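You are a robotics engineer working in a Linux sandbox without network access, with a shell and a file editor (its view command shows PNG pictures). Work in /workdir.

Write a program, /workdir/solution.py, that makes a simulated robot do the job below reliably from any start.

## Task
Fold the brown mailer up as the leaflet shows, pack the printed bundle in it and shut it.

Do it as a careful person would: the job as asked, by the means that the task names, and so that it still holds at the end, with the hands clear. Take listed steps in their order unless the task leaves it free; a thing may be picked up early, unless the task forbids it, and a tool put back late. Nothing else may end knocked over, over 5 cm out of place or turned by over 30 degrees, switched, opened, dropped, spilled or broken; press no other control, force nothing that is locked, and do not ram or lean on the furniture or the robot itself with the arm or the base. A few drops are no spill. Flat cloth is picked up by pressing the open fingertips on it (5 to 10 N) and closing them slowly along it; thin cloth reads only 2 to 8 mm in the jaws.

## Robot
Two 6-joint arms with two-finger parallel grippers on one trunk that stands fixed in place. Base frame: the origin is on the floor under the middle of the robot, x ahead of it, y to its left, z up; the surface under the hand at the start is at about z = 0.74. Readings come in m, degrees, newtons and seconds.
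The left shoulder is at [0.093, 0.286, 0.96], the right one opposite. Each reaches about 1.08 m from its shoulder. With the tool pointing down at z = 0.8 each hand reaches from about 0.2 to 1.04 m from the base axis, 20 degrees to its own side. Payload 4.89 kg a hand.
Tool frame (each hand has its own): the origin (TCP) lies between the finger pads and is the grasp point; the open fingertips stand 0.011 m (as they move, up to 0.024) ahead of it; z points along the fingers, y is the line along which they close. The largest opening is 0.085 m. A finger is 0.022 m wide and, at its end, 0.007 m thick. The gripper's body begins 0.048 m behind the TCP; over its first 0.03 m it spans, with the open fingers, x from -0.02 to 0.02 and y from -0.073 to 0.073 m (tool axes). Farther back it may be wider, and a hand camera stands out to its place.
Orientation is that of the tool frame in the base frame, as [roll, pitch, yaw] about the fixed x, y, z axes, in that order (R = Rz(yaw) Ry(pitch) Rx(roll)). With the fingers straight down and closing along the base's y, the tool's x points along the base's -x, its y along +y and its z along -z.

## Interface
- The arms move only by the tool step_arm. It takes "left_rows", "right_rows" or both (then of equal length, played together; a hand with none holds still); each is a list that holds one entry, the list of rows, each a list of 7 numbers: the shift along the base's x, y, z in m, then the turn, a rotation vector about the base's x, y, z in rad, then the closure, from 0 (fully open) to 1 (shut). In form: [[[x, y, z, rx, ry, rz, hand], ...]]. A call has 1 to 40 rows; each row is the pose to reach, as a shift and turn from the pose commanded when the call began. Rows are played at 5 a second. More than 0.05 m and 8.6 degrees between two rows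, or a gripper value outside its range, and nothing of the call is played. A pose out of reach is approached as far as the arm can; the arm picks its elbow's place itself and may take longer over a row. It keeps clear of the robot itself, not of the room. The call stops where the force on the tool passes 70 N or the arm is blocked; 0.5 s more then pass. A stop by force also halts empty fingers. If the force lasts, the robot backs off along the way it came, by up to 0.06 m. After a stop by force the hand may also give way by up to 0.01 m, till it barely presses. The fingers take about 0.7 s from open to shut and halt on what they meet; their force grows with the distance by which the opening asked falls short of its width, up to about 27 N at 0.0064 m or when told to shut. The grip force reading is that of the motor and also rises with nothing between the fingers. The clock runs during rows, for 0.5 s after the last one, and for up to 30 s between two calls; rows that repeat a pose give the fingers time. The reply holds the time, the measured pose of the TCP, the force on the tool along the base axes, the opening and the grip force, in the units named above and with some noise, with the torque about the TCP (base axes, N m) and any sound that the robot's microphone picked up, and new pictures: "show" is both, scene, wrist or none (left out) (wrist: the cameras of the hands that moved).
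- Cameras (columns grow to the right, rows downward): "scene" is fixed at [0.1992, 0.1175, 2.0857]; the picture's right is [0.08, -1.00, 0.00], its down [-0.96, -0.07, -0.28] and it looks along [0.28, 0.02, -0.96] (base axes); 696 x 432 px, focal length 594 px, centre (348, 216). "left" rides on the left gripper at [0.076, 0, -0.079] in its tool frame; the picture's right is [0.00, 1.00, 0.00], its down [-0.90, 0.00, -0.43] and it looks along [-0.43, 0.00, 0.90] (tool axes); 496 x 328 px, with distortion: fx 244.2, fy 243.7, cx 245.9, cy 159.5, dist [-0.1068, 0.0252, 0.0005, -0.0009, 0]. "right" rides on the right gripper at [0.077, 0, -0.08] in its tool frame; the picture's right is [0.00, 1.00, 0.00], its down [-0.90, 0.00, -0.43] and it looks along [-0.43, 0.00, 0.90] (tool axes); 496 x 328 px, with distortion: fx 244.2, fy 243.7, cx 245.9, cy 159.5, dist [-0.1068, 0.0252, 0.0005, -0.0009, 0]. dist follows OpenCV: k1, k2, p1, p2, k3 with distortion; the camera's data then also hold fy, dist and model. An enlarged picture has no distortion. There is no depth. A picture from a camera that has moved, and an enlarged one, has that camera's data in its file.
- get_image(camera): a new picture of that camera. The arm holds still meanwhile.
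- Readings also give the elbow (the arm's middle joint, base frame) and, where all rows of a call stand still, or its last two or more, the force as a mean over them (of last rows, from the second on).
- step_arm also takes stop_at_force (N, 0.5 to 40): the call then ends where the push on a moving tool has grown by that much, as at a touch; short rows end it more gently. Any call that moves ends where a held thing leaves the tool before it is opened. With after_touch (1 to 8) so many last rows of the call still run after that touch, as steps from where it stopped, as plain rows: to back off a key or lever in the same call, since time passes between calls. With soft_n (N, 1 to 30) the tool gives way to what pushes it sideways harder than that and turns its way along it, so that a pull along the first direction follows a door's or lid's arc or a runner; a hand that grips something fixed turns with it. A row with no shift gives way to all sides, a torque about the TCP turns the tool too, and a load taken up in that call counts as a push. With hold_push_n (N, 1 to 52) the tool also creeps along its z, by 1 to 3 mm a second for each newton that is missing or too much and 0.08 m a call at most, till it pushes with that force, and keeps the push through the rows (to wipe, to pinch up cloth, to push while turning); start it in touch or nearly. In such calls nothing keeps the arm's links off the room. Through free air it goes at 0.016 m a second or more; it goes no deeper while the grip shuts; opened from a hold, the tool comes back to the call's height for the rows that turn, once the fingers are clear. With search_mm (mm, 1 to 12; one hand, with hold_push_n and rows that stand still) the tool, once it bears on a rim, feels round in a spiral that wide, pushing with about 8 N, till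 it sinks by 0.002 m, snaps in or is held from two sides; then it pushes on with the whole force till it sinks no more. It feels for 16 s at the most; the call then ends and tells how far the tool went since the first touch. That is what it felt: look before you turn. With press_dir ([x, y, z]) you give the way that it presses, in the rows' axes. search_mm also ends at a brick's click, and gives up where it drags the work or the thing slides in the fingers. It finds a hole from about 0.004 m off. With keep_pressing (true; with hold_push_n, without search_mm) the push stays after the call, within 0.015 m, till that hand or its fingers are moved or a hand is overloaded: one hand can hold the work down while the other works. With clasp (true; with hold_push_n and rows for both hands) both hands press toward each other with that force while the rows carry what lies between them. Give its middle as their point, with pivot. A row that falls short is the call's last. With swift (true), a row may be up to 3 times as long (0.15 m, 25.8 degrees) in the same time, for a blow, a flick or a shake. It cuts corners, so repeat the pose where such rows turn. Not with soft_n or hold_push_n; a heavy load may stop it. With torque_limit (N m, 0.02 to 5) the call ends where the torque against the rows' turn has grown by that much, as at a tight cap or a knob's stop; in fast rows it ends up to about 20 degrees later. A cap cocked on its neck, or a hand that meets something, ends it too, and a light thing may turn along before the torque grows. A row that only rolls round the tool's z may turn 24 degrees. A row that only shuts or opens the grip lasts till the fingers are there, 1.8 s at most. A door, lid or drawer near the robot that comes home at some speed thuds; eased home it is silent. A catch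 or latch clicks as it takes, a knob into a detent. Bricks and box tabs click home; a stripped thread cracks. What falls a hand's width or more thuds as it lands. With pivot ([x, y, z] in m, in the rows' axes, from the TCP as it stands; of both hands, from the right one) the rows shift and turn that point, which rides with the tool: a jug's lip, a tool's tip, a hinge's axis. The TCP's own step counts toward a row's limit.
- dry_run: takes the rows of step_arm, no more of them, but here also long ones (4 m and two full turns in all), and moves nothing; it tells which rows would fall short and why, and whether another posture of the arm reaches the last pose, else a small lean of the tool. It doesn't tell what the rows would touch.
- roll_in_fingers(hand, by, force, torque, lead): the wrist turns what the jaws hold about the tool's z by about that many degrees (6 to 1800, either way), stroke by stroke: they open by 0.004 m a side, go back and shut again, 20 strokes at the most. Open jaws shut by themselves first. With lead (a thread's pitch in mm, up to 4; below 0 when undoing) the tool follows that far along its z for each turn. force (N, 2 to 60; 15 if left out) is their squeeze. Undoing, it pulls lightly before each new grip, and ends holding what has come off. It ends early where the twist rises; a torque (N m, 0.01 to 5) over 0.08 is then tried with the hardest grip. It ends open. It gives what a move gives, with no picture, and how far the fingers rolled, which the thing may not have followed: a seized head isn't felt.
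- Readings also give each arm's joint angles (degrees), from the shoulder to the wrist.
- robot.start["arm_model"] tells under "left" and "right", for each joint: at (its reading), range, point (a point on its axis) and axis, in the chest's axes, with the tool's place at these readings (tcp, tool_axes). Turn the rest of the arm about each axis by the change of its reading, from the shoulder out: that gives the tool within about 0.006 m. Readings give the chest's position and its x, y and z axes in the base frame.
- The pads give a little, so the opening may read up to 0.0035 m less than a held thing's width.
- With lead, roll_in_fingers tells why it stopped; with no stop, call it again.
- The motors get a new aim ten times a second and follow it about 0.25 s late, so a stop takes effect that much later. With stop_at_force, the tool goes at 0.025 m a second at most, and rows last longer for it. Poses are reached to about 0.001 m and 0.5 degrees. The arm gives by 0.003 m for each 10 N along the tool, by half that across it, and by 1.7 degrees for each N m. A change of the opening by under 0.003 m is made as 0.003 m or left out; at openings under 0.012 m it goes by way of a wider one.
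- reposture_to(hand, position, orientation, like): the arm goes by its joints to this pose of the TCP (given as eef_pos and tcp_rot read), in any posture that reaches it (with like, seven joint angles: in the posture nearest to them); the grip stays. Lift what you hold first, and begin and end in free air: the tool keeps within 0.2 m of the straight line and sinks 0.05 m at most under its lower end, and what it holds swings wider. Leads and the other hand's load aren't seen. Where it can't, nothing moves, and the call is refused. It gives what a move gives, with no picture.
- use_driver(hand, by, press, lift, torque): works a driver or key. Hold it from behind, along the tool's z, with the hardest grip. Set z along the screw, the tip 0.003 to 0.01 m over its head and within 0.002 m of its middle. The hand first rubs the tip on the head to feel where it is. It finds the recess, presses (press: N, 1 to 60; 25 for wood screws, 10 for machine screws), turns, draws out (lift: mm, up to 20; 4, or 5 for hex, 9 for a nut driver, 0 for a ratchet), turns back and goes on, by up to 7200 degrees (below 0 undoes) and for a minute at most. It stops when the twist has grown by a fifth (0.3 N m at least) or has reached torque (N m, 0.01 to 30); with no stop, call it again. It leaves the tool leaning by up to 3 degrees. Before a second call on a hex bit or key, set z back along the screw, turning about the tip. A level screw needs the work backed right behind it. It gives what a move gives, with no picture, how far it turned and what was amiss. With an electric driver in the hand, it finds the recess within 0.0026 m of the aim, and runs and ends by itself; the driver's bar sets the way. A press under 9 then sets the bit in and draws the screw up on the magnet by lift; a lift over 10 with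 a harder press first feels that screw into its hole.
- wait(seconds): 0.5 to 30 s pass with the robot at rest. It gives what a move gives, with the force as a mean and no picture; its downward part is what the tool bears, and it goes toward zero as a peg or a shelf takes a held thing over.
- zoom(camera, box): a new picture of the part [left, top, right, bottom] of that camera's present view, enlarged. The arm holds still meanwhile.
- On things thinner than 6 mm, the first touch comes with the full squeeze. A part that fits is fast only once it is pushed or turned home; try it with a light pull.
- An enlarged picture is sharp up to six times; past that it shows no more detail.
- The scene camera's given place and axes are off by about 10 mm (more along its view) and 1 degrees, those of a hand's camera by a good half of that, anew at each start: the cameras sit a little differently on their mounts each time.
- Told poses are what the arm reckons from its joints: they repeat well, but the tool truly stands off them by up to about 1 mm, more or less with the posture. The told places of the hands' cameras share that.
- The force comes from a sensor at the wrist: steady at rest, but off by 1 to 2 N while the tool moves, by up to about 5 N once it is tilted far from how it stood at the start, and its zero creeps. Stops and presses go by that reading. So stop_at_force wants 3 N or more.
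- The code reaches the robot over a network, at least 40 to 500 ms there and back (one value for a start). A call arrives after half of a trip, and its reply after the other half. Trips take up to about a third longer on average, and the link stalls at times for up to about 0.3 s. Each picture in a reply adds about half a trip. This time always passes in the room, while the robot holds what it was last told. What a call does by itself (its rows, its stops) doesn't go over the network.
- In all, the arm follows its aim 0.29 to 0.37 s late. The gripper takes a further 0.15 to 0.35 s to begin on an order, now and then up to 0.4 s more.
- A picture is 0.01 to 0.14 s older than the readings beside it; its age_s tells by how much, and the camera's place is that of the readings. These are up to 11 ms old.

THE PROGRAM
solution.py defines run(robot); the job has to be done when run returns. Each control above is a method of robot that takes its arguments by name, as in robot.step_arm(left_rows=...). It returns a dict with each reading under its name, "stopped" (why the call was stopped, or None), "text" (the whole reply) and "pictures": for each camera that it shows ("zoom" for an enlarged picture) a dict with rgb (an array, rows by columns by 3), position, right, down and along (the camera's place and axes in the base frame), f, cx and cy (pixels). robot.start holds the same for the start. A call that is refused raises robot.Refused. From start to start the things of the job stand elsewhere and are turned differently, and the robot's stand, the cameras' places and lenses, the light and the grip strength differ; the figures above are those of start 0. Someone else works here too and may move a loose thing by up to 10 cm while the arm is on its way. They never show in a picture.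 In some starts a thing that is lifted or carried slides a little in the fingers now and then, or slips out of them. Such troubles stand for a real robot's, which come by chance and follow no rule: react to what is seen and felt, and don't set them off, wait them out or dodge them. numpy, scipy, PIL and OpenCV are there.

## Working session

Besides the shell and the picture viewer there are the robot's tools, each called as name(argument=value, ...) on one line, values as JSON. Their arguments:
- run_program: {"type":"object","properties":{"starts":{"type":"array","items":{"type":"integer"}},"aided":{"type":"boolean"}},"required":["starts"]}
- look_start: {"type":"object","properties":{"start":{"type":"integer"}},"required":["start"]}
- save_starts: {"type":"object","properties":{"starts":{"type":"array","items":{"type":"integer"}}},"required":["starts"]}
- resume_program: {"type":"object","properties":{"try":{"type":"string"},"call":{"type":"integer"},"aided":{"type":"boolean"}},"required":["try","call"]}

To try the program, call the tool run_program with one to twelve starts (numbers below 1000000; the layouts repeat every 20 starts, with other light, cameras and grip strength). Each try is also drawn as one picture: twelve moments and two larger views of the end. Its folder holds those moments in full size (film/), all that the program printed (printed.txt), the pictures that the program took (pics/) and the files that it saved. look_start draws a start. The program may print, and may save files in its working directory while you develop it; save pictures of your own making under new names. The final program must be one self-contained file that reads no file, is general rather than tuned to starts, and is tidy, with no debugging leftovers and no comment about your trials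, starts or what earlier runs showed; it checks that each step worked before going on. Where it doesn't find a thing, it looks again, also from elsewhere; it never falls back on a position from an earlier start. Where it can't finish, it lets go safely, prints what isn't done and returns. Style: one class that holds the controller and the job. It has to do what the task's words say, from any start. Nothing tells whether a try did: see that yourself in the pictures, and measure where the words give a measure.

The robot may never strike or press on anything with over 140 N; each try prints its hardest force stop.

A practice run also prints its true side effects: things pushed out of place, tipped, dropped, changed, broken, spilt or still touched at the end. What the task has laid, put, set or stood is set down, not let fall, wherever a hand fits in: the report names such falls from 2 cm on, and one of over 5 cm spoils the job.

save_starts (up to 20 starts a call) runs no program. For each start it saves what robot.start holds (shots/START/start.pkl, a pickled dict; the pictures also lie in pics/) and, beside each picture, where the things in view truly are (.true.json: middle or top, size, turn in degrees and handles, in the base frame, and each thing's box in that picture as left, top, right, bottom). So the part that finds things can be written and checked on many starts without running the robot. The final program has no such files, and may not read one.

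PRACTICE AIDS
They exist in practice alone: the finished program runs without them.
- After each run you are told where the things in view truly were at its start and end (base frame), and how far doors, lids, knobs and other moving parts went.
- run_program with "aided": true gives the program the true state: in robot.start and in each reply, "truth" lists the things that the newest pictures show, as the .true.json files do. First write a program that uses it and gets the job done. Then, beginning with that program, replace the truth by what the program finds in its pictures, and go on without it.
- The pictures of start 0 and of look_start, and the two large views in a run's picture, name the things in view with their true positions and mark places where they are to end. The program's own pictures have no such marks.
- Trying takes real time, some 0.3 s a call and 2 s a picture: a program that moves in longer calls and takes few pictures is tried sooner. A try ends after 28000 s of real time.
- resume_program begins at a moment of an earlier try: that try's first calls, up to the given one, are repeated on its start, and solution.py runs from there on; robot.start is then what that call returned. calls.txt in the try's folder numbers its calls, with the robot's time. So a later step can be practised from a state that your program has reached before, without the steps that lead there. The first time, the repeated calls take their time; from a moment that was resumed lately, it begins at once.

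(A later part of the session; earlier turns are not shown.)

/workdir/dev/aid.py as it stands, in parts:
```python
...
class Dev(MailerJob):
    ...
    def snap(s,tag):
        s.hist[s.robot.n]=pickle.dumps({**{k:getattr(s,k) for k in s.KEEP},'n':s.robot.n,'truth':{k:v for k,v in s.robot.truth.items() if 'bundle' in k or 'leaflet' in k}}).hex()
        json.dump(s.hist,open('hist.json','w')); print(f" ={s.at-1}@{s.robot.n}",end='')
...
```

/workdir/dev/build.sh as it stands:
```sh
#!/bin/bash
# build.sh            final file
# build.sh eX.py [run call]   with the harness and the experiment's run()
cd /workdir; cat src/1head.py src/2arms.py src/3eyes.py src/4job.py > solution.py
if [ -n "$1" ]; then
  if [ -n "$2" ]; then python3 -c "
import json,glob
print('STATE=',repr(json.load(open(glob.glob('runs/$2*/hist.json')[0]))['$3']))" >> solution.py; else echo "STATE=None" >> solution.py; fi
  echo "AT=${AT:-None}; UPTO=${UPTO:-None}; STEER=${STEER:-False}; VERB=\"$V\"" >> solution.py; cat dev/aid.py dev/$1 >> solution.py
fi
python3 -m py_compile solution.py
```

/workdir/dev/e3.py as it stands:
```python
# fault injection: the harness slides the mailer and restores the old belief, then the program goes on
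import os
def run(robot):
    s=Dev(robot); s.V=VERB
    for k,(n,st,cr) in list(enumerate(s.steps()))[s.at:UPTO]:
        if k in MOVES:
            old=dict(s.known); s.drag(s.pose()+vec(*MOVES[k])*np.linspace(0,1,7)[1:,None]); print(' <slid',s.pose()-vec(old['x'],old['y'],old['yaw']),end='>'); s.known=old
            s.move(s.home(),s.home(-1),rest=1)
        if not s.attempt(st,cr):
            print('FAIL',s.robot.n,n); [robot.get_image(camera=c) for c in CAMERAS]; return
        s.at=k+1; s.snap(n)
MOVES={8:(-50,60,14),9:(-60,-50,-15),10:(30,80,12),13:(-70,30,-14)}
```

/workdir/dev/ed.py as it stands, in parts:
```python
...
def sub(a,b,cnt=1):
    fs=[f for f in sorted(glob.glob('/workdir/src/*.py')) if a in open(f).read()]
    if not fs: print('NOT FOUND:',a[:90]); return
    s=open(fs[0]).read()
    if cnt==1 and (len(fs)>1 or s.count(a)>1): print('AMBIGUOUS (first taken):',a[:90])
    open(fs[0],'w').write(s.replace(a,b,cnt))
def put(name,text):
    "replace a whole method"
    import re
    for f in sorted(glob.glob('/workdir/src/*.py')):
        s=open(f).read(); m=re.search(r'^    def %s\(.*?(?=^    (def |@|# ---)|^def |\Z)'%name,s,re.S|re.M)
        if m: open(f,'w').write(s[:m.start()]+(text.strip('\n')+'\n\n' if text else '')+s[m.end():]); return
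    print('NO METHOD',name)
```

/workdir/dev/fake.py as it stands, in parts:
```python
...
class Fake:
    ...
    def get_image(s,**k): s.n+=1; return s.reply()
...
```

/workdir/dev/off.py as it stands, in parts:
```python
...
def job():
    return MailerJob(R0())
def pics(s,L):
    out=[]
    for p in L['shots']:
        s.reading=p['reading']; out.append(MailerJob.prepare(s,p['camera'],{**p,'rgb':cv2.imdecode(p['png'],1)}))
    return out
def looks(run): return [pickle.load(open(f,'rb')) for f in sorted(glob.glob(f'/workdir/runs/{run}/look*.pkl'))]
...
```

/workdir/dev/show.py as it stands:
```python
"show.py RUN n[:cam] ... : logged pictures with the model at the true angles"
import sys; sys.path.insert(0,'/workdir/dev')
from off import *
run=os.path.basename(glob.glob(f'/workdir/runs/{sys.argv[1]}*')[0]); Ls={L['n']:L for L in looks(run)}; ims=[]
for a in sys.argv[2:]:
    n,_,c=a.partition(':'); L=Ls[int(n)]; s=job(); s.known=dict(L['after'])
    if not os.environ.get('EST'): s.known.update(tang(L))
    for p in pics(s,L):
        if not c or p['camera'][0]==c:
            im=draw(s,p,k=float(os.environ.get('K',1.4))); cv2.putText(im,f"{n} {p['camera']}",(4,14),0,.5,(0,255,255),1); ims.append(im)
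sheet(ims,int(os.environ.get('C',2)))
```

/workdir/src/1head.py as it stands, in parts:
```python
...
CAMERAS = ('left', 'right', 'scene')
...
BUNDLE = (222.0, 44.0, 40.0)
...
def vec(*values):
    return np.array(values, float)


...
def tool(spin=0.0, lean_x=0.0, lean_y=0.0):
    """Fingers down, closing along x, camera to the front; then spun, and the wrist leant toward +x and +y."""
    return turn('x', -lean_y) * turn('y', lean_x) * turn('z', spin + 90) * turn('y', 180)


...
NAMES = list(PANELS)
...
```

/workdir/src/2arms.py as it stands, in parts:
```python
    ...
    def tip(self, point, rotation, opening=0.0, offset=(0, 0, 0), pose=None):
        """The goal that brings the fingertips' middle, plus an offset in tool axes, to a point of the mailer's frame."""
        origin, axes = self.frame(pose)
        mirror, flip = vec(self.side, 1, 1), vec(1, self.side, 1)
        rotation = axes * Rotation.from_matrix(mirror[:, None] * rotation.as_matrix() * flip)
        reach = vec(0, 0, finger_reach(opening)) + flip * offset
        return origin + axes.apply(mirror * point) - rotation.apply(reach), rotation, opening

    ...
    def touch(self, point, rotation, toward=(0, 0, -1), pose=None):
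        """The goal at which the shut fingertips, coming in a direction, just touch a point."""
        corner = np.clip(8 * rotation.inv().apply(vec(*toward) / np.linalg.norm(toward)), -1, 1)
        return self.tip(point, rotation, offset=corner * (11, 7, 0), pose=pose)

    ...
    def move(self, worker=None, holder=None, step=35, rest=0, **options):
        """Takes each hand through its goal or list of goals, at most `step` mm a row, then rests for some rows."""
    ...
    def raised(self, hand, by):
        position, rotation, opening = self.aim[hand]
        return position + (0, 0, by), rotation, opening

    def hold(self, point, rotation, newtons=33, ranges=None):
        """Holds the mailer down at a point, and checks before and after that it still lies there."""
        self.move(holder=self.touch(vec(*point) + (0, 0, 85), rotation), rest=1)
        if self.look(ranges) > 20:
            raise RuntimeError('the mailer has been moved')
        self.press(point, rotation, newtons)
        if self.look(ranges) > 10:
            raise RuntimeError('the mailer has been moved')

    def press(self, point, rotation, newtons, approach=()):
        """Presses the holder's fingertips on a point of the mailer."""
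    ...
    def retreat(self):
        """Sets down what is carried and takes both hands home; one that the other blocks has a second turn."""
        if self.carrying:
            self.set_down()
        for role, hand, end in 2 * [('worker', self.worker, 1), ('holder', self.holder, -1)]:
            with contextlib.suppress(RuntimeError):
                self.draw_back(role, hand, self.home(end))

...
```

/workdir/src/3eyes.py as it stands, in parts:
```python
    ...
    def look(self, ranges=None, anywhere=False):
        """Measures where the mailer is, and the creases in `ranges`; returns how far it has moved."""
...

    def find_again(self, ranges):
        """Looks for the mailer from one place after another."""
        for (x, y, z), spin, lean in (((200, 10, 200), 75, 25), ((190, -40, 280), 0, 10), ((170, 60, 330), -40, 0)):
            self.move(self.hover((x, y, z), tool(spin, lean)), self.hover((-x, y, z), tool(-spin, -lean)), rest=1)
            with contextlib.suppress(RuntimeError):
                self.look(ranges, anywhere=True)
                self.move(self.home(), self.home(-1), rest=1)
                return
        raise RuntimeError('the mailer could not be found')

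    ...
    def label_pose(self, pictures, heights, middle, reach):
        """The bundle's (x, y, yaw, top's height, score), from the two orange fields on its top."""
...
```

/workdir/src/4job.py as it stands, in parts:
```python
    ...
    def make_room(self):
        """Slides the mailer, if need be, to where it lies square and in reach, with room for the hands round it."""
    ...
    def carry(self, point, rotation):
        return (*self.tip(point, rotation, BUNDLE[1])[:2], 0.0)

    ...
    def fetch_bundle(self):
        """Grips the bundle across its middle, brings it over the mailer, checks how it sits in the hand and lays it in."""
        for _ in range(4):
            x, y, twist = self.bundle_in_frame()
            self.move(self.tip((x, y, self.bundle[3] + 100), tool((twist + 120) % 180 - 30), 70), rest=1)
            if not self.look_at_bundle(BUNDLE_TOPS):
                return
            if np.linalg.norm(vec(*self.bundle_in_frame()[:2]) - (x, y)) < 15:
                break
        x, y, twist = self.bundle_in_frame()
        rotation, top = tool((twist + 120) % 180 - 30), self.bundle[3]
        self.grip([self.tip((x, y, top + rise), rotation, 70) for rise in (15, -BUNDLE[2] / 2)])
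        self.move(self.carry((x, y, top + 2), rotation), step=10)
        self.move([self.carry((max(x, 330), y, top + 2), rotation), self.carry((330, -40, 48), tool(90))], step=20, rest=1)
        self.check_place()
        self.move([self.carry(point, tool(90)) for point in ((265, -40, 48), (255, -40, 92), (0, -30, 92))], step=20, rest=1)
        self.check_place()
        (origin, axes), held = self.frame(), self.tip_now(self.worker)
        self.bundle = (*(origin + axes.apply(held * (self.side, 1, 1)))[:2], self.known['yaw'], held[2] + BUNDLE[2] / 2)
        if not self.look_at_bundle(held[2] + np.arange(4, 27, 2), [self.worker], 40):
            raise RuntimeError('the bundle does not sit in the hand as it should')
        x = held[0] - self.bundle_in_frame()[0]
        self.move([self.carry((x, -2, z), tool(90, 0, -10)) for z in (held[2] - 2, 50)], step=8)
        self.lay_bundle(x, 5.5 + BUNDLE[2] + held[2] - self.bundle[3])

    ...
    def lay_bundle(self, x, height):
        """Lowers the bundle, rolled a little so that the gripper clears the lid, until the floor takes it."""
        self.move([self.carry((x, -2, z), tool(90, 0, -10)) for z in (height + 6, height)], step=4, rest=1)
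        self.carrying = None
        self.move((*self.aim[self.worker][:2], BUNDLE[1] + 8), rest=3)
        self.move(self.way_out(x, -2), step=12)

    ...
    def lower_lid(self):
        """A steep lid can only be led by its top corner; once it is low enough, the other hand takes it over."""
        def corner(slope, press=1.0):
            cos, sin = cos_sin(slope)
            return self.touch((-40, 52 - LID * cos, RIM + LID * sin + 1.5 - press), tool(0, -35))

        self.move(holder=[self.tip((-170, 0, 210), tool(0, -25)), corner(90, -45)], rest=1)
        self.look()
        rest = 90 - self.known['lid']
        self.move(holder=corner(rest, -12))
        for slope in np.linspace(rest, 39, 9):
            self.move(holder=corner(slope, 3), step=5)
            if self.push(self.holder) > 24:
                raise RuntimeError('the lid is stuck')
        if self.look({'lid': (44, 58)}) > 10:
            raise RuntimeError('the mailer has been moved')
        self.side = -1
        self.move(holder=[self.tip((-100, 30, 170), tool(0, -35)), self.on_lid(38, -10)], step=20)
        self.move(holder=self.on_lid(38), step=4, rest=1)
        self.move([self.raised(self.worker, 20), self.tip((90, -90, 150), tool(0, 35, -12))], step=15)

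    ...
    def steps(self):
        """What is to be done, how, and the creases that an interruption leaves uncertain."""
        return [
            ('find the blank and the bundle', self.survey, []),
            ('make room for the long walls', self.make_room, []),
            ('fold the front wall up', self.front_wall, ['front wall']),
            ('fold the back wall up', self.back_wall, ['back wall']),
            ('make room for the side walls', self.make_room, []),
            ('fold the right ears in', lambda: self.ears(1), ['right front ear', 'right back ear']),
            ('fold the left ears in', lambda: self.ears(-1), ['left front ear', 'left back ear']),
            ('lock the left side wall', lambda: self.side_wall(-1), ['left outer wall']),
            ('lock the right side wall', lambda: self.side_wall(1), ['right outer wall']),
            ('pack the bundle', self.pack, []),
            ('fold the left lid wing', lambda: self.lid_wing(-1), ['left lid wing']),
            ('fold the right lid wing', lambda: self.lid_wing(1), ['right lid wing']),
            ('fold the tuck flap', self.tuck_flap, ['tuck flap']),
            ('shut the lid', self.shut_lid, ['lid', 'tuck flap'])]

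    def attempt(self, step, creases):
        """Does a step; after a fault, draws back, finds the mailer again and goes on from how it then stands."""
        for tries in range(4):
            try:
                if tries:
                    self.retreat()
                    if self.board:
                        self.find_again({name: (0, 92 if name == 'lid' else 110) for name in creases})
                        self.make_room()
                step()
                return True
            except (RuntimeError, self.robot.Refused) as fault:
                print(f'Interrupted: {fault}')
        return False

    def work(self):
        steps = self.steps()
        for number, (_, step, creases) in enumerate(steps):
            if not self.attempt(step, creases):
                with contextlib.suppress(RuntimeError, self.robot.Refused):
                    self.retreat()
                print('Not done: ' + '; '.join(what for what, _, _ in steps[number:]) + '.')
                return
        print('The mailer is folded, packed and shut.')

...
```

View /workdir/dev/a.png

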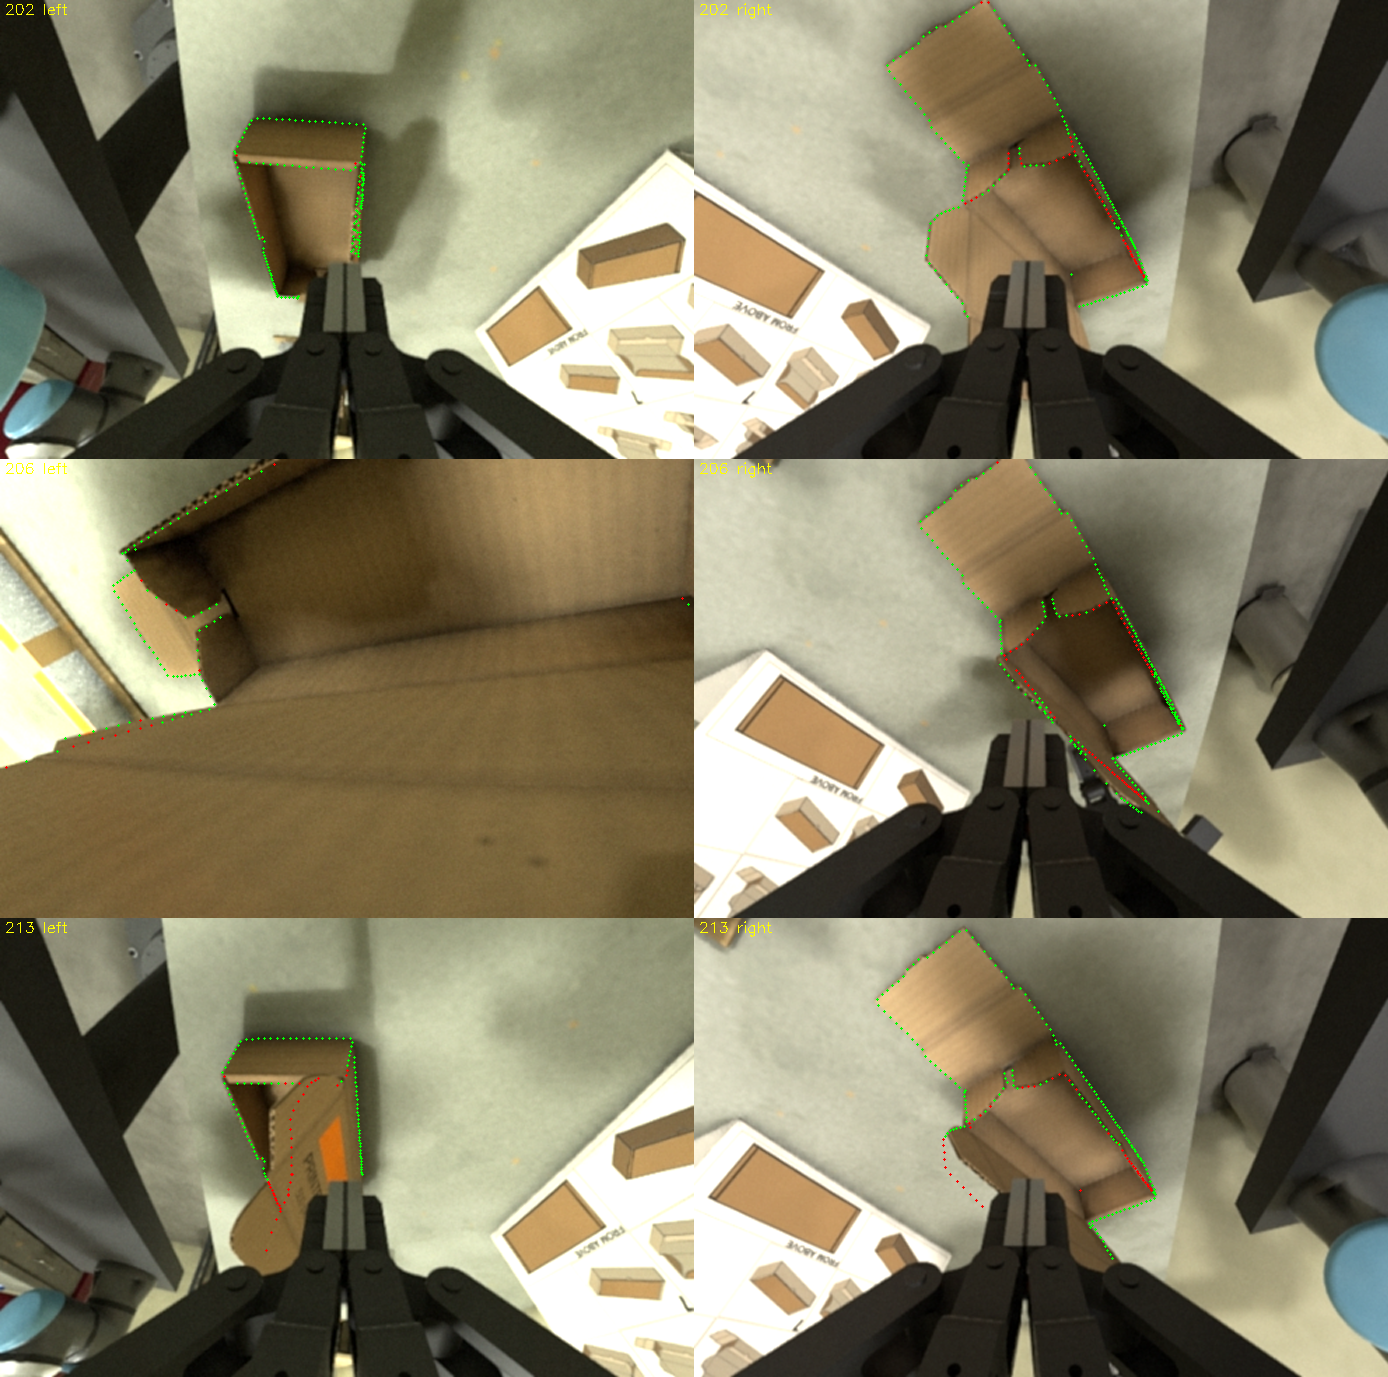

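```bash
cd /workdir && cat dev/ed.py && cat > /tmp/p1.py <<'EOF'
from ed import *
put('attempt', '''    def attempt(self, step, creases):
        """Does a step if the mailer still lies where it did; after a fault, goes on from how it then stands."""
        for tries in range(4):
            try:
                if tries:
                    self.recover(creases)
                elif self.board:
                    self.confirm(20)
                step()
                return True
            except (RuntimeError, self.robot.Refused) as fault:
                print(f'Interrupted: {fault}')
        return False

    def recover(self, creases):
        """Draws back, finds the mailer again, measures the uncertain creases and slides it back into reach."""
        self.retreat()
        if self.board:
            ranges = dict.fromkeys(creases, (0, 110))
            if self.known['back wall'] > 70:
                ranges['lid'] = (0, 92)
            self.find_again(ranges)
            self.make_room()
''')
sub('''        self.move(holder=self.touch(vec(*point) + (0, 0, 85), rotation), rest=1)
        if self.look(ranges) > 20:
            raise RuntimeError('the mailer has been moved')
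        self.press(point, rotation, newtons)
        if self.look(ranges) > 10:
            raise RuntimeError('the mailer has been moved')
''','''        self.move(holder=self.touch(vec(*point) + (0, 0, 85), rotation), rest=1)
        self.confirm(20, ranges)
        self.press(point, rotation, newtons)
        self.confirm(10, ranges)
''')
sub('''        if self.look({'lid': (44, 58)}) > 10:
            raise RuntimeError('the mailer has been moved')
''','''        self.confirm(10, {'lid': (44, 58)})
''')
sub('''    def find_again(self, ranges):''','''    def confirm(self, tolerance, ranges=None):
        if self.look(ranges) > tolerance:
            raise RuntimeError('the mailer has been moved')

    def find_again(self, ranges):''')
sub("self.shut_lid, ['lid', 'tuck flap'])]","self.shut_lid, ['tuck flap'])]")
EOF
PYTHONPATH=dev python3 /tmp/p1.py && dev/build.sh e3.py 074_start44 192 && grep -n "def attempt" -A28 src/4job.py
```

```text
import glob
def sub(a,b,cnt=1):
    fs=[f for f in sorted(glob.glob('/workdir/src/*.py')) if a in open(f).read()]
    if not fs: print('NOT FOUND:',a[:90]); return
    s=open(fs[0]).read()
    if cnt==1 and (len(fs)>1 or s.count(a)>1): print('AMBIGUOUS (first taken):',a[:90])
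    open(fs[0],'w').write(s.replace(a,b,cnt))
def put(name,text):
    "replace a whole method"
    import re
    for f in sorted(glob.glob('/workdir/src/*.py')):
        s=open(f).read(); m=re.search(r'^    def %s\(.*?(?=^    (def |@|# ---)|^def |\Z)'%name,s,re.S|re.M)
        if m: open(f,'w').write(s[:m.start()]+(text.strip('\n')+'\n\n' if text else '')+s[m.end():]); return
    print('NO METHOD',name)
604:    def attempt(self, step, creases):
605-        """Does a step if the mailer still lies where it did; after a fault, goes on from how it then stands."""
606-        for tries in range(4):
607-            try:
608-                if tries:
609-                    self.recover(creases)
610-                elif self.board:
611-                    self.confirm(20)
612-                step()
613-                return True
614-            except (RuntimeError, self.robot.Refused) as fault:
615-                print(f'Interrupted: {fault}')
616-        return False
617-
618-    def recover(self, creases):
619-        """Draws back, finds the mailer again, measures the uncertain creases and slides it back into reach."""
620-        self.retreat()
621-        if self.board:
622-            ranges = dict.fromkeys(creases, (0, 110))
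623-            if self.known['back wall'] > 70:
624-                ranges['lid'] = (0, 92)
625-            self.find_again(ranges)
626-            self.make_room()
627-
628-    def work(self):
629-        steps = self.steps()
630-        for number, (_, step, creases) in enumerate(steps):
631-            if not self.attempt(step, creases):
632-                with contextlib.suppress(RuntimeError, self.robot.Refused):
```

```bash
cd /workdir && cat > /tmp/p2.py <<'EOF'
from ed import *
sub('''            ranges = dict.fromkeys(creases, (0, 110))
            if self.known['back wall'] > 70:
                ranges['lid'] = (0, 92)
            self.find_again(ranges)
''','''            uncertain = creases + (['lid'] if self.known['back wall'] > 70 else [])
            self.find_again({name: (0, 92 if name == 'lid' else 110) for name in NAMES if name in uncertain})
''')
EOF
PYTHONPATH=dev python3 /tmp/p2.py && dev/build.sh e3.py 074_start44 192 && echo ok
```

```text
ok
```

resume_program(try="074_start44", call=192, aided=true)

```text
start 44: the program ran to its end; ended at 1028 s after 284 calls; force stops 0; side effects: none; picture: runs/078_start44/film.png
truly, at the start (base frame, m): brown mailer middle [0.452, 0.171, 0.741], turned -97.0 degrees; printed bundle middle [0.529, -0.143, 0.766], turned -156.0 degrees; brown mailer inside top [0.456, 0.17, 0.743], turned -97.0 degrees; brown mailer left inner wall middle [0.479, 0.382, 0.741], turned to 0.0 degrees (shut 90.0, open 0.0); brown mailer left wall top middle [0.476, 0.353, 0.741], turned to 0.0 degrees (shut 90.0, open 0.0); brown mailer left outer wall middle [0.472, 0.324, 0.741], turned to -0.0 degrees (shut 90.0, open 0.0); bundle board middle [0.529, -0.143, 0.743], turned 114.0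 degrees; brown mailer left back ear middle [0.547, 0.306, 0.741], turned to 0.0 degrees (shut 90.0, open 0.0); brown mailer left front ear middle [0.395, 0.326, 0.741], turned to -0.0 degrees (shut 90.0, open 0.0); brown mailer right lid wing middle [0.589, 0.017, 0.741], turned to 0.0 degrees (shut 90.0, open 0.0); brown mailer right back ear middle [0.51, 0.016, 0.741], turned to 0.0 degrees (shut 90.0, open 0.0); brown mailer right inner wall middle [0.425, -0.04, 0.741], turned to 0.0 degrees (shut 90.0, open 0.0); brown mailer left lid wing middle [0.623, 0.285, 0.741], turned to 0.0 degrees (shut 90.0, open 0.0); brown mailer right wall top middle [0.429, -0.012, 0.741], turned to 0.0 degrees (shut 90.0, open 0.0); brown mailer right outer wall middle [0.433, 0.018, 0.741], turned to -0.0 degrees (shut 90.0, open 0.0); brown mailer back wall middle [0.53, 0.161, 0.741], turned to -0.0 degrees (shut 90.0, open 0.0)
truly, at the end (base frame, m): brown mailer right wall top middle [0.466, 0.113, 0.794], turned to 94.1 degrees (shut 90.0, open 0.0); brown mailer left wall top middle [0.473, 0.361, 0.794], turned to 94.2 degrees (shut 90.0, open 0.0); brown mailer right outer wall middle [0.466, 0.109, 0.768], turned to 89.5 degrees (shut 90.0, open 0.0); brown mailer right lid wing middle [0.467, 0.12, 0.773], turned to 88.8 degrees (shut 90.0, open 0.0); brown mailer right inner wall middle [0.466, 0.116, 0.768], turned to 85.1 degrees (shut 90.0, open 0.0); brown mailer left outer wall middle [0.473, 0.364, 0.768], turned to 89.5 degrees (shut 90.0, open 0.0); brown mailer left lid wing middle [0.473, 0.353, 0.773], turned to 88.8 degrees (shut 90.0, open 0.0); brown mailer left inner wall middle [0.473, 0.357, 0.768], turned to 85.0 degrees (shut 90.0, open 0.0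); brown mailer lid middle [0.47, 0.237, 0.792], turned to 91.3 degrees (shut 90.0, open 0.0); bundle board middle [0.529, -0.143, 0.743], turned 114.0 degrees; brown mailer back wall middle [0.52, 0.235, 0.768], turned to 91.4 degrees (shut 90.0, open 0.0); brown mailer front wall middle [0.418, 0.238, 0.768], turned to 89.1 degrees (shut 90.0, open 0.0); brown mailer tuck flap middle [0.421, 0.238, 0.767], turned to 88.2 degrees (shut 90.0, open 0.0); mailer leaflet middle [0.826, 0.299, 0.873], turned -84.0 degrees
truly, parts that move: brown mailer left inner wall turns from 90 (shut) to 0 (open) degrees: 0 at the start, 0 to 85.1 on the way, 85 at the end; brown mailer left wall top turns from 90 (shut) to 0 (open) degrees: 0 at the start, 0 to 94.9 on the way, 94.2 at the end; brown mailer left outer wall turns from 90 (shut) to 0 (open) degrees: -0 at the start, -0 to 90.3 on the way, 89.5 at the end; brown mailer left back ear turns from 90 (shut) to 0 (open) degrees: 0 at the start, 0 to 90 on the way, 89.4 at the end; brown mailer left front ear turns from 90 (shut) to 0 (open) degrees: -0 at the start, -0 to 90 on the way, 89.4 at the end; brown mailer right lid wing turns from 90 (shut) to 0 (open) degrees: 0 at the start, -1.1 to 146.5 on the way, 88.8 at the end; brown mailer right back ear turns from 90 (shut) to 0 (open) degrees: 0 at the start, 0 to 90.2 on the way, 89.4 at the end; brown mailer right inner wall turns from 90 (shut) to 0 (open) degrees: 0 at the start, -15.7 to 109.9 on the way, 85.1 at the end
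 <slid [-49.3  59.9  14.1]> @205  moved 83 -> [421.  290.7 -76.3]Interrupted: the mailer has been moved
 *[256] click =8@260 <slid [-58.4 -48.6 -15.3]> @273  moved 82 -> [ 408.9  193.5 -104.8]Interrupted: the mailer has been moved
 @299 bundle [376.1  66.4 -64.9] err [ 1.1  1.   0.5 -6. ] 0.35  @321 bundle [-0.6 -5.4 -0.9] err [ 1.6 -1.  -0.5  0. ] 0.30  =9@321 @331  moved 39 -> [485.  278.  -82.4] <slid [17.6 45.3  8.2]> @334  moved 51 -> [484.9 277.6 -82.2]Interrupted: the mailer has been moved
 LLW152>86 =10@369 RLW152>84 =11@388 TF150>83 =12@414 <slid [-66.7  26.  -14.3]> @427  moved 77 -> [ 402.3  267.1 -103.9]Interrupted: the mailer has been moved
 =13@476
```

View /workdir/runs/078_start44/film.png

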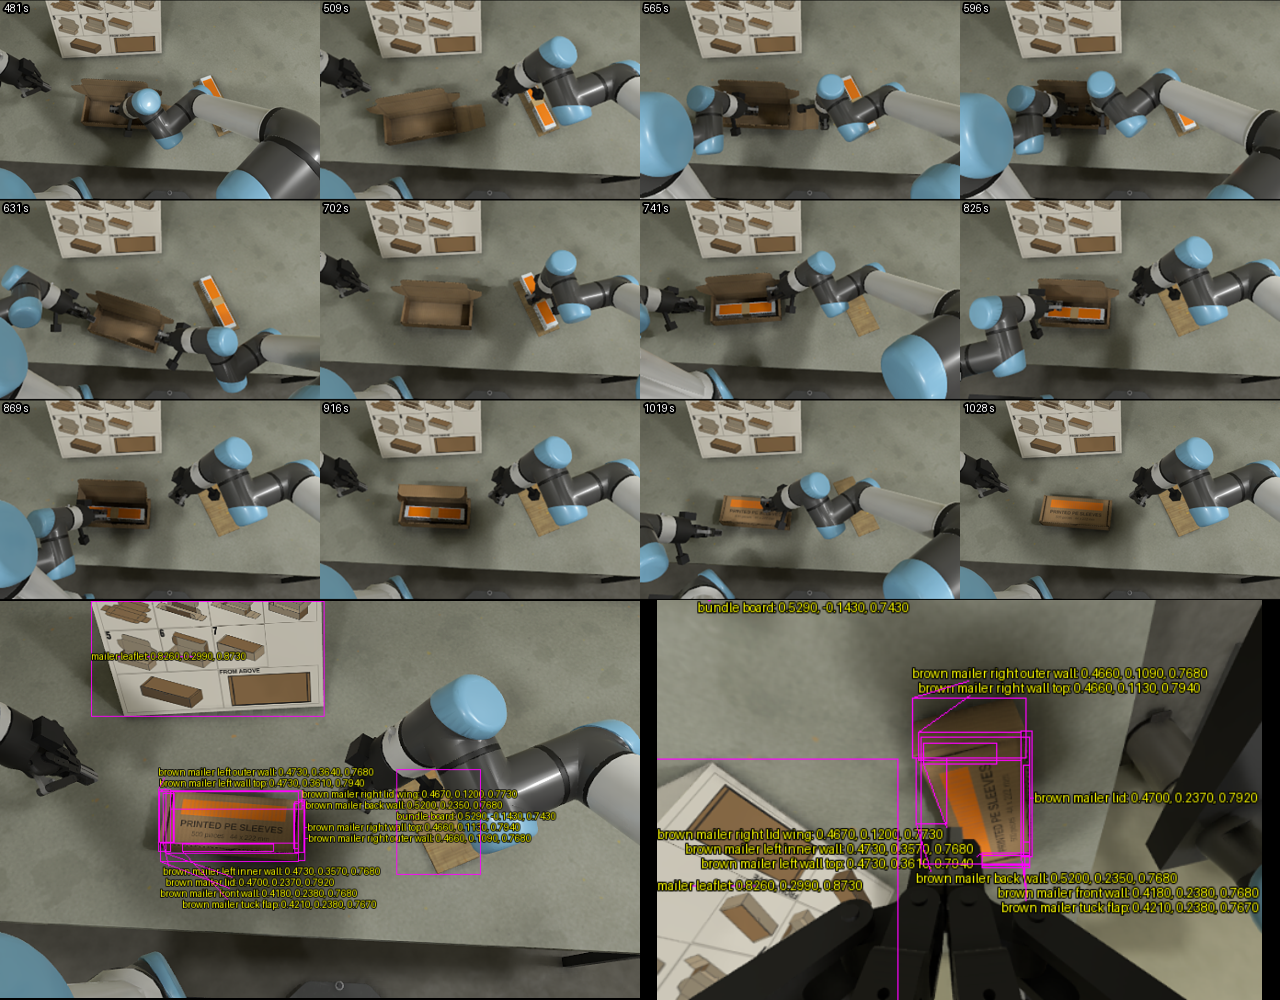

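```bash
cd /workdir; awk 'length>125 {print FILENAME": "FNR": "length}' src/*.py
```

```text
src/3eyes.py: 152: 134
src/3eyes.py: 211: 128
src/3eyes.py: 254: 126
src/4job.py: 105: 127
src/4job.py: 200: 136
src/4job.py: 205: 141
src/4job.py: 210: 131
src/4job.py: 246: 126
src/4job.py: 277: 133
src/4job.py: 306: 131
```

```bash
cd /workdir && cat > dev/e4.py <<'EOF'
# fault injection: the bundle drops out of the fingers at chosen checks
class Drop(Dev):
    count=0
    def check_place(s):
        s.count+=1
        if s.count in DROPS:
            p,r,_=s.aim[s.worker]; s.move((p,r,62.0),rest=2); s.move(s.raised(s.worker,30)); s.move((*s.aim[s.worker][:2],0.0),rest=3)
            print(' <dropped>',end=''); raise RuntimeError('an arm was stopped (left the tool)')
        super().check_place()
def run(robot):
    s=Drop(robot); s.V=VERB
    for k,(n,st,cr) in list(enumerate(s.steps()))[s.at:UPTO]:
        if not s.attempt(st,cr):
            print('FAIL',s.robot.n,n); [robot.get_image(camera=c) for c in CAMERAS]; return
        s.at=k+1; s.snap(n)
DROPS=(1,3)
EOF
UPTO=10 dev/build.sh e4.py 074_start44 229 && echo ok
```

```text
ok
```

resume_program(try="074_start44", call=229, aided=true)

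```text
start 44: the program ran to its end; ended at 723 s after 93 calls; force stops 0; side effects: pk bundle was dropped, not set down; printed bundle was let fall 7 cm into its place; picture: runs/079_start44/film.png
truly, at the start (base frame, m): brown mailer middle [0.452, 0.171, 0.741], turned -97.0 degrees; printed bundle middle [0.529, -0.143, 0.766], turned -156.0 degrees; brown mailer inside top [0.456, 0.17, 0.743], turned -97.0 degrees; brown mailer left inner wall middle [0.479, 0.382, 0.741], turned to 0.0 degrees (shut 90.0, open 0.0); brown mailer left wall top middle [0.476, 0.353, 0.741], turned to 0.0 degrees (shut 90.0, open 0.0); brown mailer left outer wall middle [0.472, 0.324, 0.741], turned to -0.0 degrees (shut 90.0, open 0.0); bundle board middle [0.529, -0.143, 0.743], turned 114.0 degrees; brown mailer left back ear middle [0.547, 0.306, 0.741], turned to 0.0 degrees (shut 90.0, open 0.0); brown mailer left front ear middle [0.395, 0.326, 0.741], turned to -0.0 degrees (shut 90.0, open 0.0); brown mailer right lid wing middle [0.589, 0.017, 0.741], turned to 0.0 degrees (shut 90.0, open 0.0); brown mailer right back ear middle [0.51, 0.016, 0.741], turned to 0.0 degrees (shut 90.0, open 0.0); brown mailer right inner wall middle [0.425, -0.04, 0.741], turned to 0.0 degrees (shut 90.0, open 0.0); brown mailer left lid wing middle [0.623, 0.285, 0.741], turned to 0.0 degrees (shut 90.0, open 0.0); brown mailer right wall top middle [0.429, -0.012, 0.741], turned to 0.0 degrees (shut 90.0, open 0.0); brown mailer right outer wall middle [0.433, 0.018, 0.741], turned to -0.0 degrees (shut 90.0, open 0.0); brown mailer back wall middle [0.53, 0.161, 0.741], turned to -0.0 degrees (shut 90.0, open 0.0)
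truly, at the end (base frame, m): brown mailer middle [0.467, 0.233, 0.741], turned -91.0 degrees; printed bundle middle [0.446, 0.236, 0.765], turned -90.0 degrees; brown mailer inside top [0.471, 0.233, 0.743], turned -91.0 degrees; brown mailer left lid wing middle [0.522, 0.367, 0.845], turned to -1.2 degrees (shut 90.0, open 0.0); brown mailer left wall top middle [0.469, 0.358, 0.794], turned to 94.7 degrees (shut 90.0, open 0.0); brown mailer left outer wall middle [0.469, 0.361, 0.768], turned to 89.5 degrees (shut 90.0, open 0.0); brown mailer left inner wall middle [0.469, 0.354, 0.768], turned to 84.5 degrees (shut 90.0, open 0.0); brown mailer tuck flap middle [0.518, 0.232, 0.917], turned to 1.2 degrees (shut 90.0, open 0.0); brown mailer lid middle [0.519, 0.232, 0.844], turned to 0.9 degrees (shut 90.0, open 0.0); brown mailer right lid wing middle [0.516, 0.097, 0.845], turned to 0.1 degrees (shut 90.0, open 0.0); brown mailer back wall middle [0.519, 0.232, 0.768], turned to 89.3 degrees (shut 90.0, open 0.0); brown mailer front wall middle [0.415, 0.234, 0.768], turned to 89.3 degrees (shut 90.0, open 0.0); brown mailer right wall top middle [0.465, 0.109, 0.794], turned to 94.3 degrees (shut 90.0, open 0.0); brown mailer right front ear middle [0.435, 0.11, 0.767], turned to 89.4 degrees (shut 90.0, open 0.0); brown mailer right outer wall middle [0.465, 0.106, 0.768], turned to 89.5 degrees (shut 90.0, open 0.0); brown mailer right inner wall middle [0.465, 0.113, 0.768], turned to 84.9 degrees (shut 90.0, open 0.0)
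truly, parts that move: brown mailer left inner wall turns from 90 (shut) to 0 (open) degrees: 0 at the start, 0 to 84.5 on the way, 84.5 at the end; brown mailer left wall top turns from 90 (shut) to 0 (open) degrees: 0 at the start, 0 to 94.9 on the way, 94.7 at the end; brown mailer left outer wall turns from 90 (shut) to 0 (open) degrees: -0 at the start, -0 to 89.5 on the way, 89.5 at the end; brown mailer left back ear turns from 90 (shut) to 0 (open) degrees: 0 at the start, 0 to 89.4 on the way, 89.4 at the end; brown mailer left front ear turns from 90 (shut) to 0 (open) degrees: -0 at the start, -0 to 89.4 on the way, 89.4 at the end; brown mailer right lid wing turns from 90 (shut) to 0 (open) degrees: 0 at the start, 0 to 0.1 on the way, 0.1 at the end; brown mailer right back ear turns from 90 (shut) to 0 (open) degrees: 0 at the start, 0 to 90 on the way, 89.4 at the end; brown mailer right inner wall turns from 90 (shut) to 0 (open) degrees: 0 at the start, -17.4 to 109.6 on the way, 84.9 at the end
 <dropped>Interrupted: an arm was stopped (left the tool)
 <dropped>Interrupted: an arm was stopped (left the tool)
Interrupted: the bundle could not be found
Interrupted: the bundle could not be found
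FAIL 319 pack the bundle
```

```bash
cd /workdir && cat dev/off.py | head -60; python3 - <<'EOF'
import sys; sys.path.insert(0,'/workdir/dev')
from off import *
for L in looks('079_start44'):
    if L['tag']=='bundle': print(L['n'],L['heights'],np.round(L['b0'],2),np.round(L['b1'],2),[p['camera'] for p in L['shots']])
EOF
```

```text
"offline helpers: load logged looks, draw the model"
import sys,pickle,glob,time,types,os
src=''.join(open(f'/workdir/src/{n}.py').read() for n in ('1head','2arms','3eyes','4job'))+'\nSTATE=None\n'+open('/workdir/dev/aid.py').read()
exec(compile(src,'sol','exec'),globals())
class R0: Refused=Exception; start=pickle.load(open('/workdir/shots/4/start.pkl','rb'))
def job():
    return MailerJob(R0())
def pics(s,L):
    out=[]
    for p in L['shots']:
        s.reading=p['reading']; out.append(MailerJob.prepare(s,p['camera'],{**p,'rgb':cv2.imdecode(p['png'],1)}))
    return out
def looks(run): return [pickle.load(open(f,'rb')) for f in sorted(glob.glob(f'/workdir/runs/{run}/look*.pkl'))]
def uv(s,p,P):
    h,w=p['rgb'].shape[:2]; g=np.dstack(np.meshgrid(np.arange(w),np.arange(h))).astype('f4')
    return s.read_at({**p,'layers':g},P[None])[0]
def draw(s,p,k=2,mask=True):
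    im=p['rgb'][...,::-1].astype(float); im=np.clip(im*min(2,125/im.mean()),0,255).astype('uint8'); im=cv2.resize(im,None,fx=k,fy=k,interpolation=cv2.INTER_CUBIC)
    got=[]; o=s.read_at
    def spy(pic,pts):
        got.append(pts); return o(pic,pts)
    s.read_at=spy; own,mo,ma=s.edges(p,1); del s.read_at
    if len(own):
        line=got[-2]; Q=uv(s,p,line[:,line.shape[1]//2])
        for q,m in zip(Q,ma.max(1)):
            if np.isfinite(q).all(): cv2.circle(im,(int((q[0]+.5)*k),int((q[1]+.5)*k)),1,(0,255,0) if m>.3 else (0,0,255),-1)
    return im
def sheet(ims,cols=2,f='/workdir/dev/a.png'):
    h=max(i.shape[0] for i in ims); w=max(i.shape[1] for i in ims)
    ims=[cv2.copyMakeBorder(i,0,h-i.shape[0],0,w-i.shape[1],0) for i in ims]
    while len(ims)%cols: ims.append(ims[0]*0)
    cv2.imwrite(f,np.vstack([np.hstack(ims[i:i+cols]) for i in range(0,len(ims),cols)]))
def tpose(L): return true_pose({k:L['truth'][k] for k in L['fresh']})
def tang(L): return {n:L['truth'][n]['now'] for n in NAMES[1:] if n in L['fresh']}
236 [43.0] [469.8 233.9 -90.4  43. ] [469.8 233.9 -90.4  43. ] ['left', 'right']
239 [40.0, 46.0, 67.3, 94.6] [469.8 233.9 -90.4  40. ] [ 527.7 -142.8   24.5   46.     0.3] ['left', 'right']
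242 [40.0, 46.0, 67.3, 94.6] [ 527.7 -142.8   24.5   46.     0.3] [ 528.4 -143.    24.5   46.     0.6] ['left', 'right']
262 [43.0] [469.8 233.8 -90.4  43. ] [469.8 233.8 -90.4  43. ] ['left', 'right']
265 [40.0, 46.0, 67.3, 94.6] [469.8 233.8 -90.4  40. ] [424.4 -89.7  85.   46.    0.3] ['left', 'right']
268 [40.0, 46.0, 67.3, 94.6] [424.4 -89.7  85.   46.    0.3] [424.4 -91.8  85.   46.    0.4] ['left', 'right']
290 [43.0] [465.9 233.8 -91.1  43. ] [465.9 233.8 -91.1  43. ] ['left', 'right']
293 [40.0, 46.0, 67.3, 94.6] [465.9 233.8 -91.1  40. ] [465.9 233.8 -91.1  40. ] ['left', 'right']
296 [40.0, 46.0, 67.3, 94.6] [465.9 233.8 -91.1  40. ] [465.9 233.8 -91.1  40. ] ['left', 'right']
299 [40.0, 46.0, 67.3, 94.6] [465.9 233.8 -91.1  40. ] [465.9 233.8 -91.1  40. ] ['left', 'right']
310 [43.0] [466.  234.  -91.1  43. ] [466.  234.  -91.1  43. ] ['left', 'right']
313 [40.0, 46.0, 67.3, 94.6] [466.  234.  -91.1  40. ] [466.  234.  -91.1  40. ] ['left', 'right']
316 [40.0, 46.0, 67.3, 94.6] [466.  234.  -91.1  40. ] [466.  234.  -91.1  40. ] ['left', 'right']
319 [40.0, 46.0, 67.3, 94.6] [466.  234.  -91.1  40. ] [466.  234.  -91.1  40. ] ['left', 'right']
```

```bash
cd /workdir && K=1.2 python3 dev/show.py 079 290 293 236; python3 - <<'EOF'
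import sys; sys.path.insert(0,'/workdir/dev')
from off import *
for L in looks('079_start44'):
    if L['tag']=='bundle' and L['n'] in (236,290,293,299):
        s=job(); s.known=dict(L['after']); P=pics(s,L)
        print(L['n'],np.round(s.label_pose(P,[43],L['b0'],60),2),[np.round(s.label_pose([p],[43],L['b0'],60),2) for p in P])
EOF
```

```text
236 [434.5 184.2  88.5  43.    0.1] [array([435.2, 184. ,  89. ,  43. ,   0.1]), array([434.5, 220. ,  88.5,  43. ,   0.1])]
290 [485.2 236.6  89.5  43.    0.1] [array([485.9, 228.4,  90.5,  43. ,   0.1]), array([484.7, 240.9,  89.5,  43. ,   0.1])]
293 [485.9 294.5  89.5  43.    0.1] [array([485.9, 236.1,  90.5,  43. ,   0.1]), array([486.6, 252.6,  89.5,  43. ,   0.1])]
299 [485.2 234.8  91.   43.    0.1] [array([431.3, 185.8,  88.5,  43. ,   0.1]), array([420.5, 189.6,  89.5,  43. ,   0.1])]
```

View /workdir/dev/a.png

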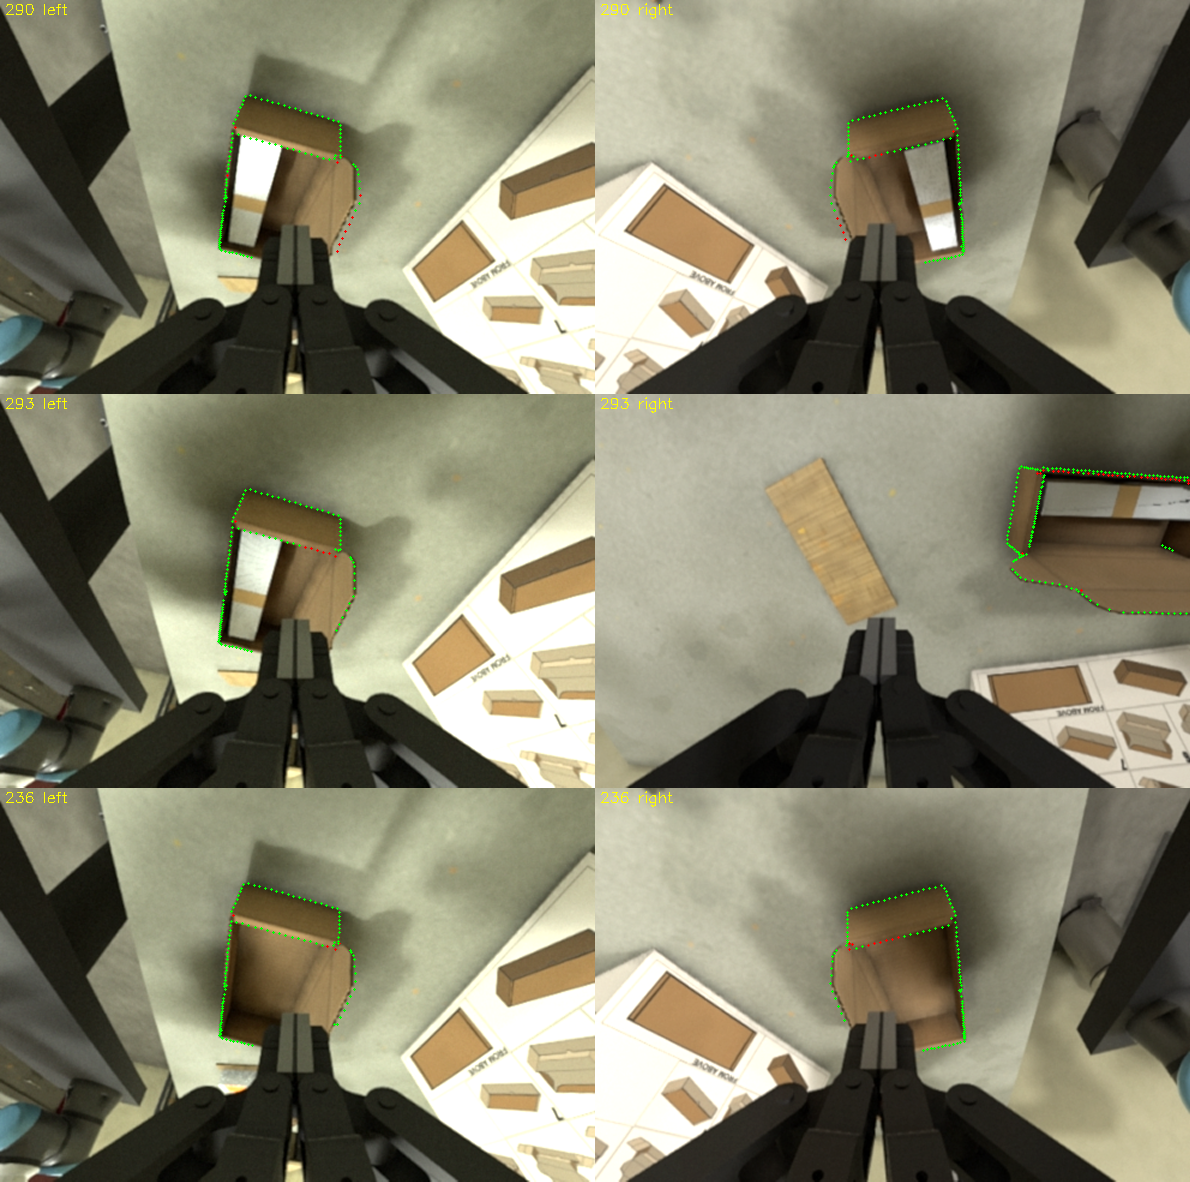

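```bash
cd /workdir && cat > /tmp/p3.py <<'EOF'
from ed import *
sub('''        self.move([self.carry(point, tool(90)) for point in ((265, -40, 48), (255, -40, 92), (0, -30, 92))], step=20, rest=1)
''','''        self.move([self.carry((265, -40, 48), tool(90)), self.carry((255, -30, 92)), self.carry((0, -8, 92))], step=20, rest=1)
''')
put('carry','''    def carry(self, point, rotation=tool(90, 0, -10)):
        """A goal with the bundle in the hand; over the mailer it is rolled a little, so that the gripper clears the lid."""
        return (*self.tip(point, rotation, BUNDLE[1])[:2], 0.0)
''')
sub("self.move([self.carry((x, -2, z), tool(90, 0, -10)) for z in (held[2] - 2, 50)], step=8)","self.move([self.carry((x, -2, z)) for z in (held[2] - 2, 50)], step=8)")
sub('''        """Lowers the bundle, rolled a little so that the gripper clears the lid, until the floor takes it."""
        self.move([self.carry((x, -2, z), tool(90, 0, -10)) for z in (height + 6, height)], step=4, rest=1)''','''        """Lowers the bundle until the floor takes it, and lets go."""
        self.move([self.carry((x, -2, z)) for z in (height + 6, height)], step=4, rest=1)''')
EOF
PYTHONPATH=dev python3 /tmp/p3.py; sed -i 's/^DROPS=.*/DROPS=(2,)/' dev/e4.py; UPTO=10 dev/build.sh e4.py 074_start44 229 && echo ok
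```

```text
ok
```

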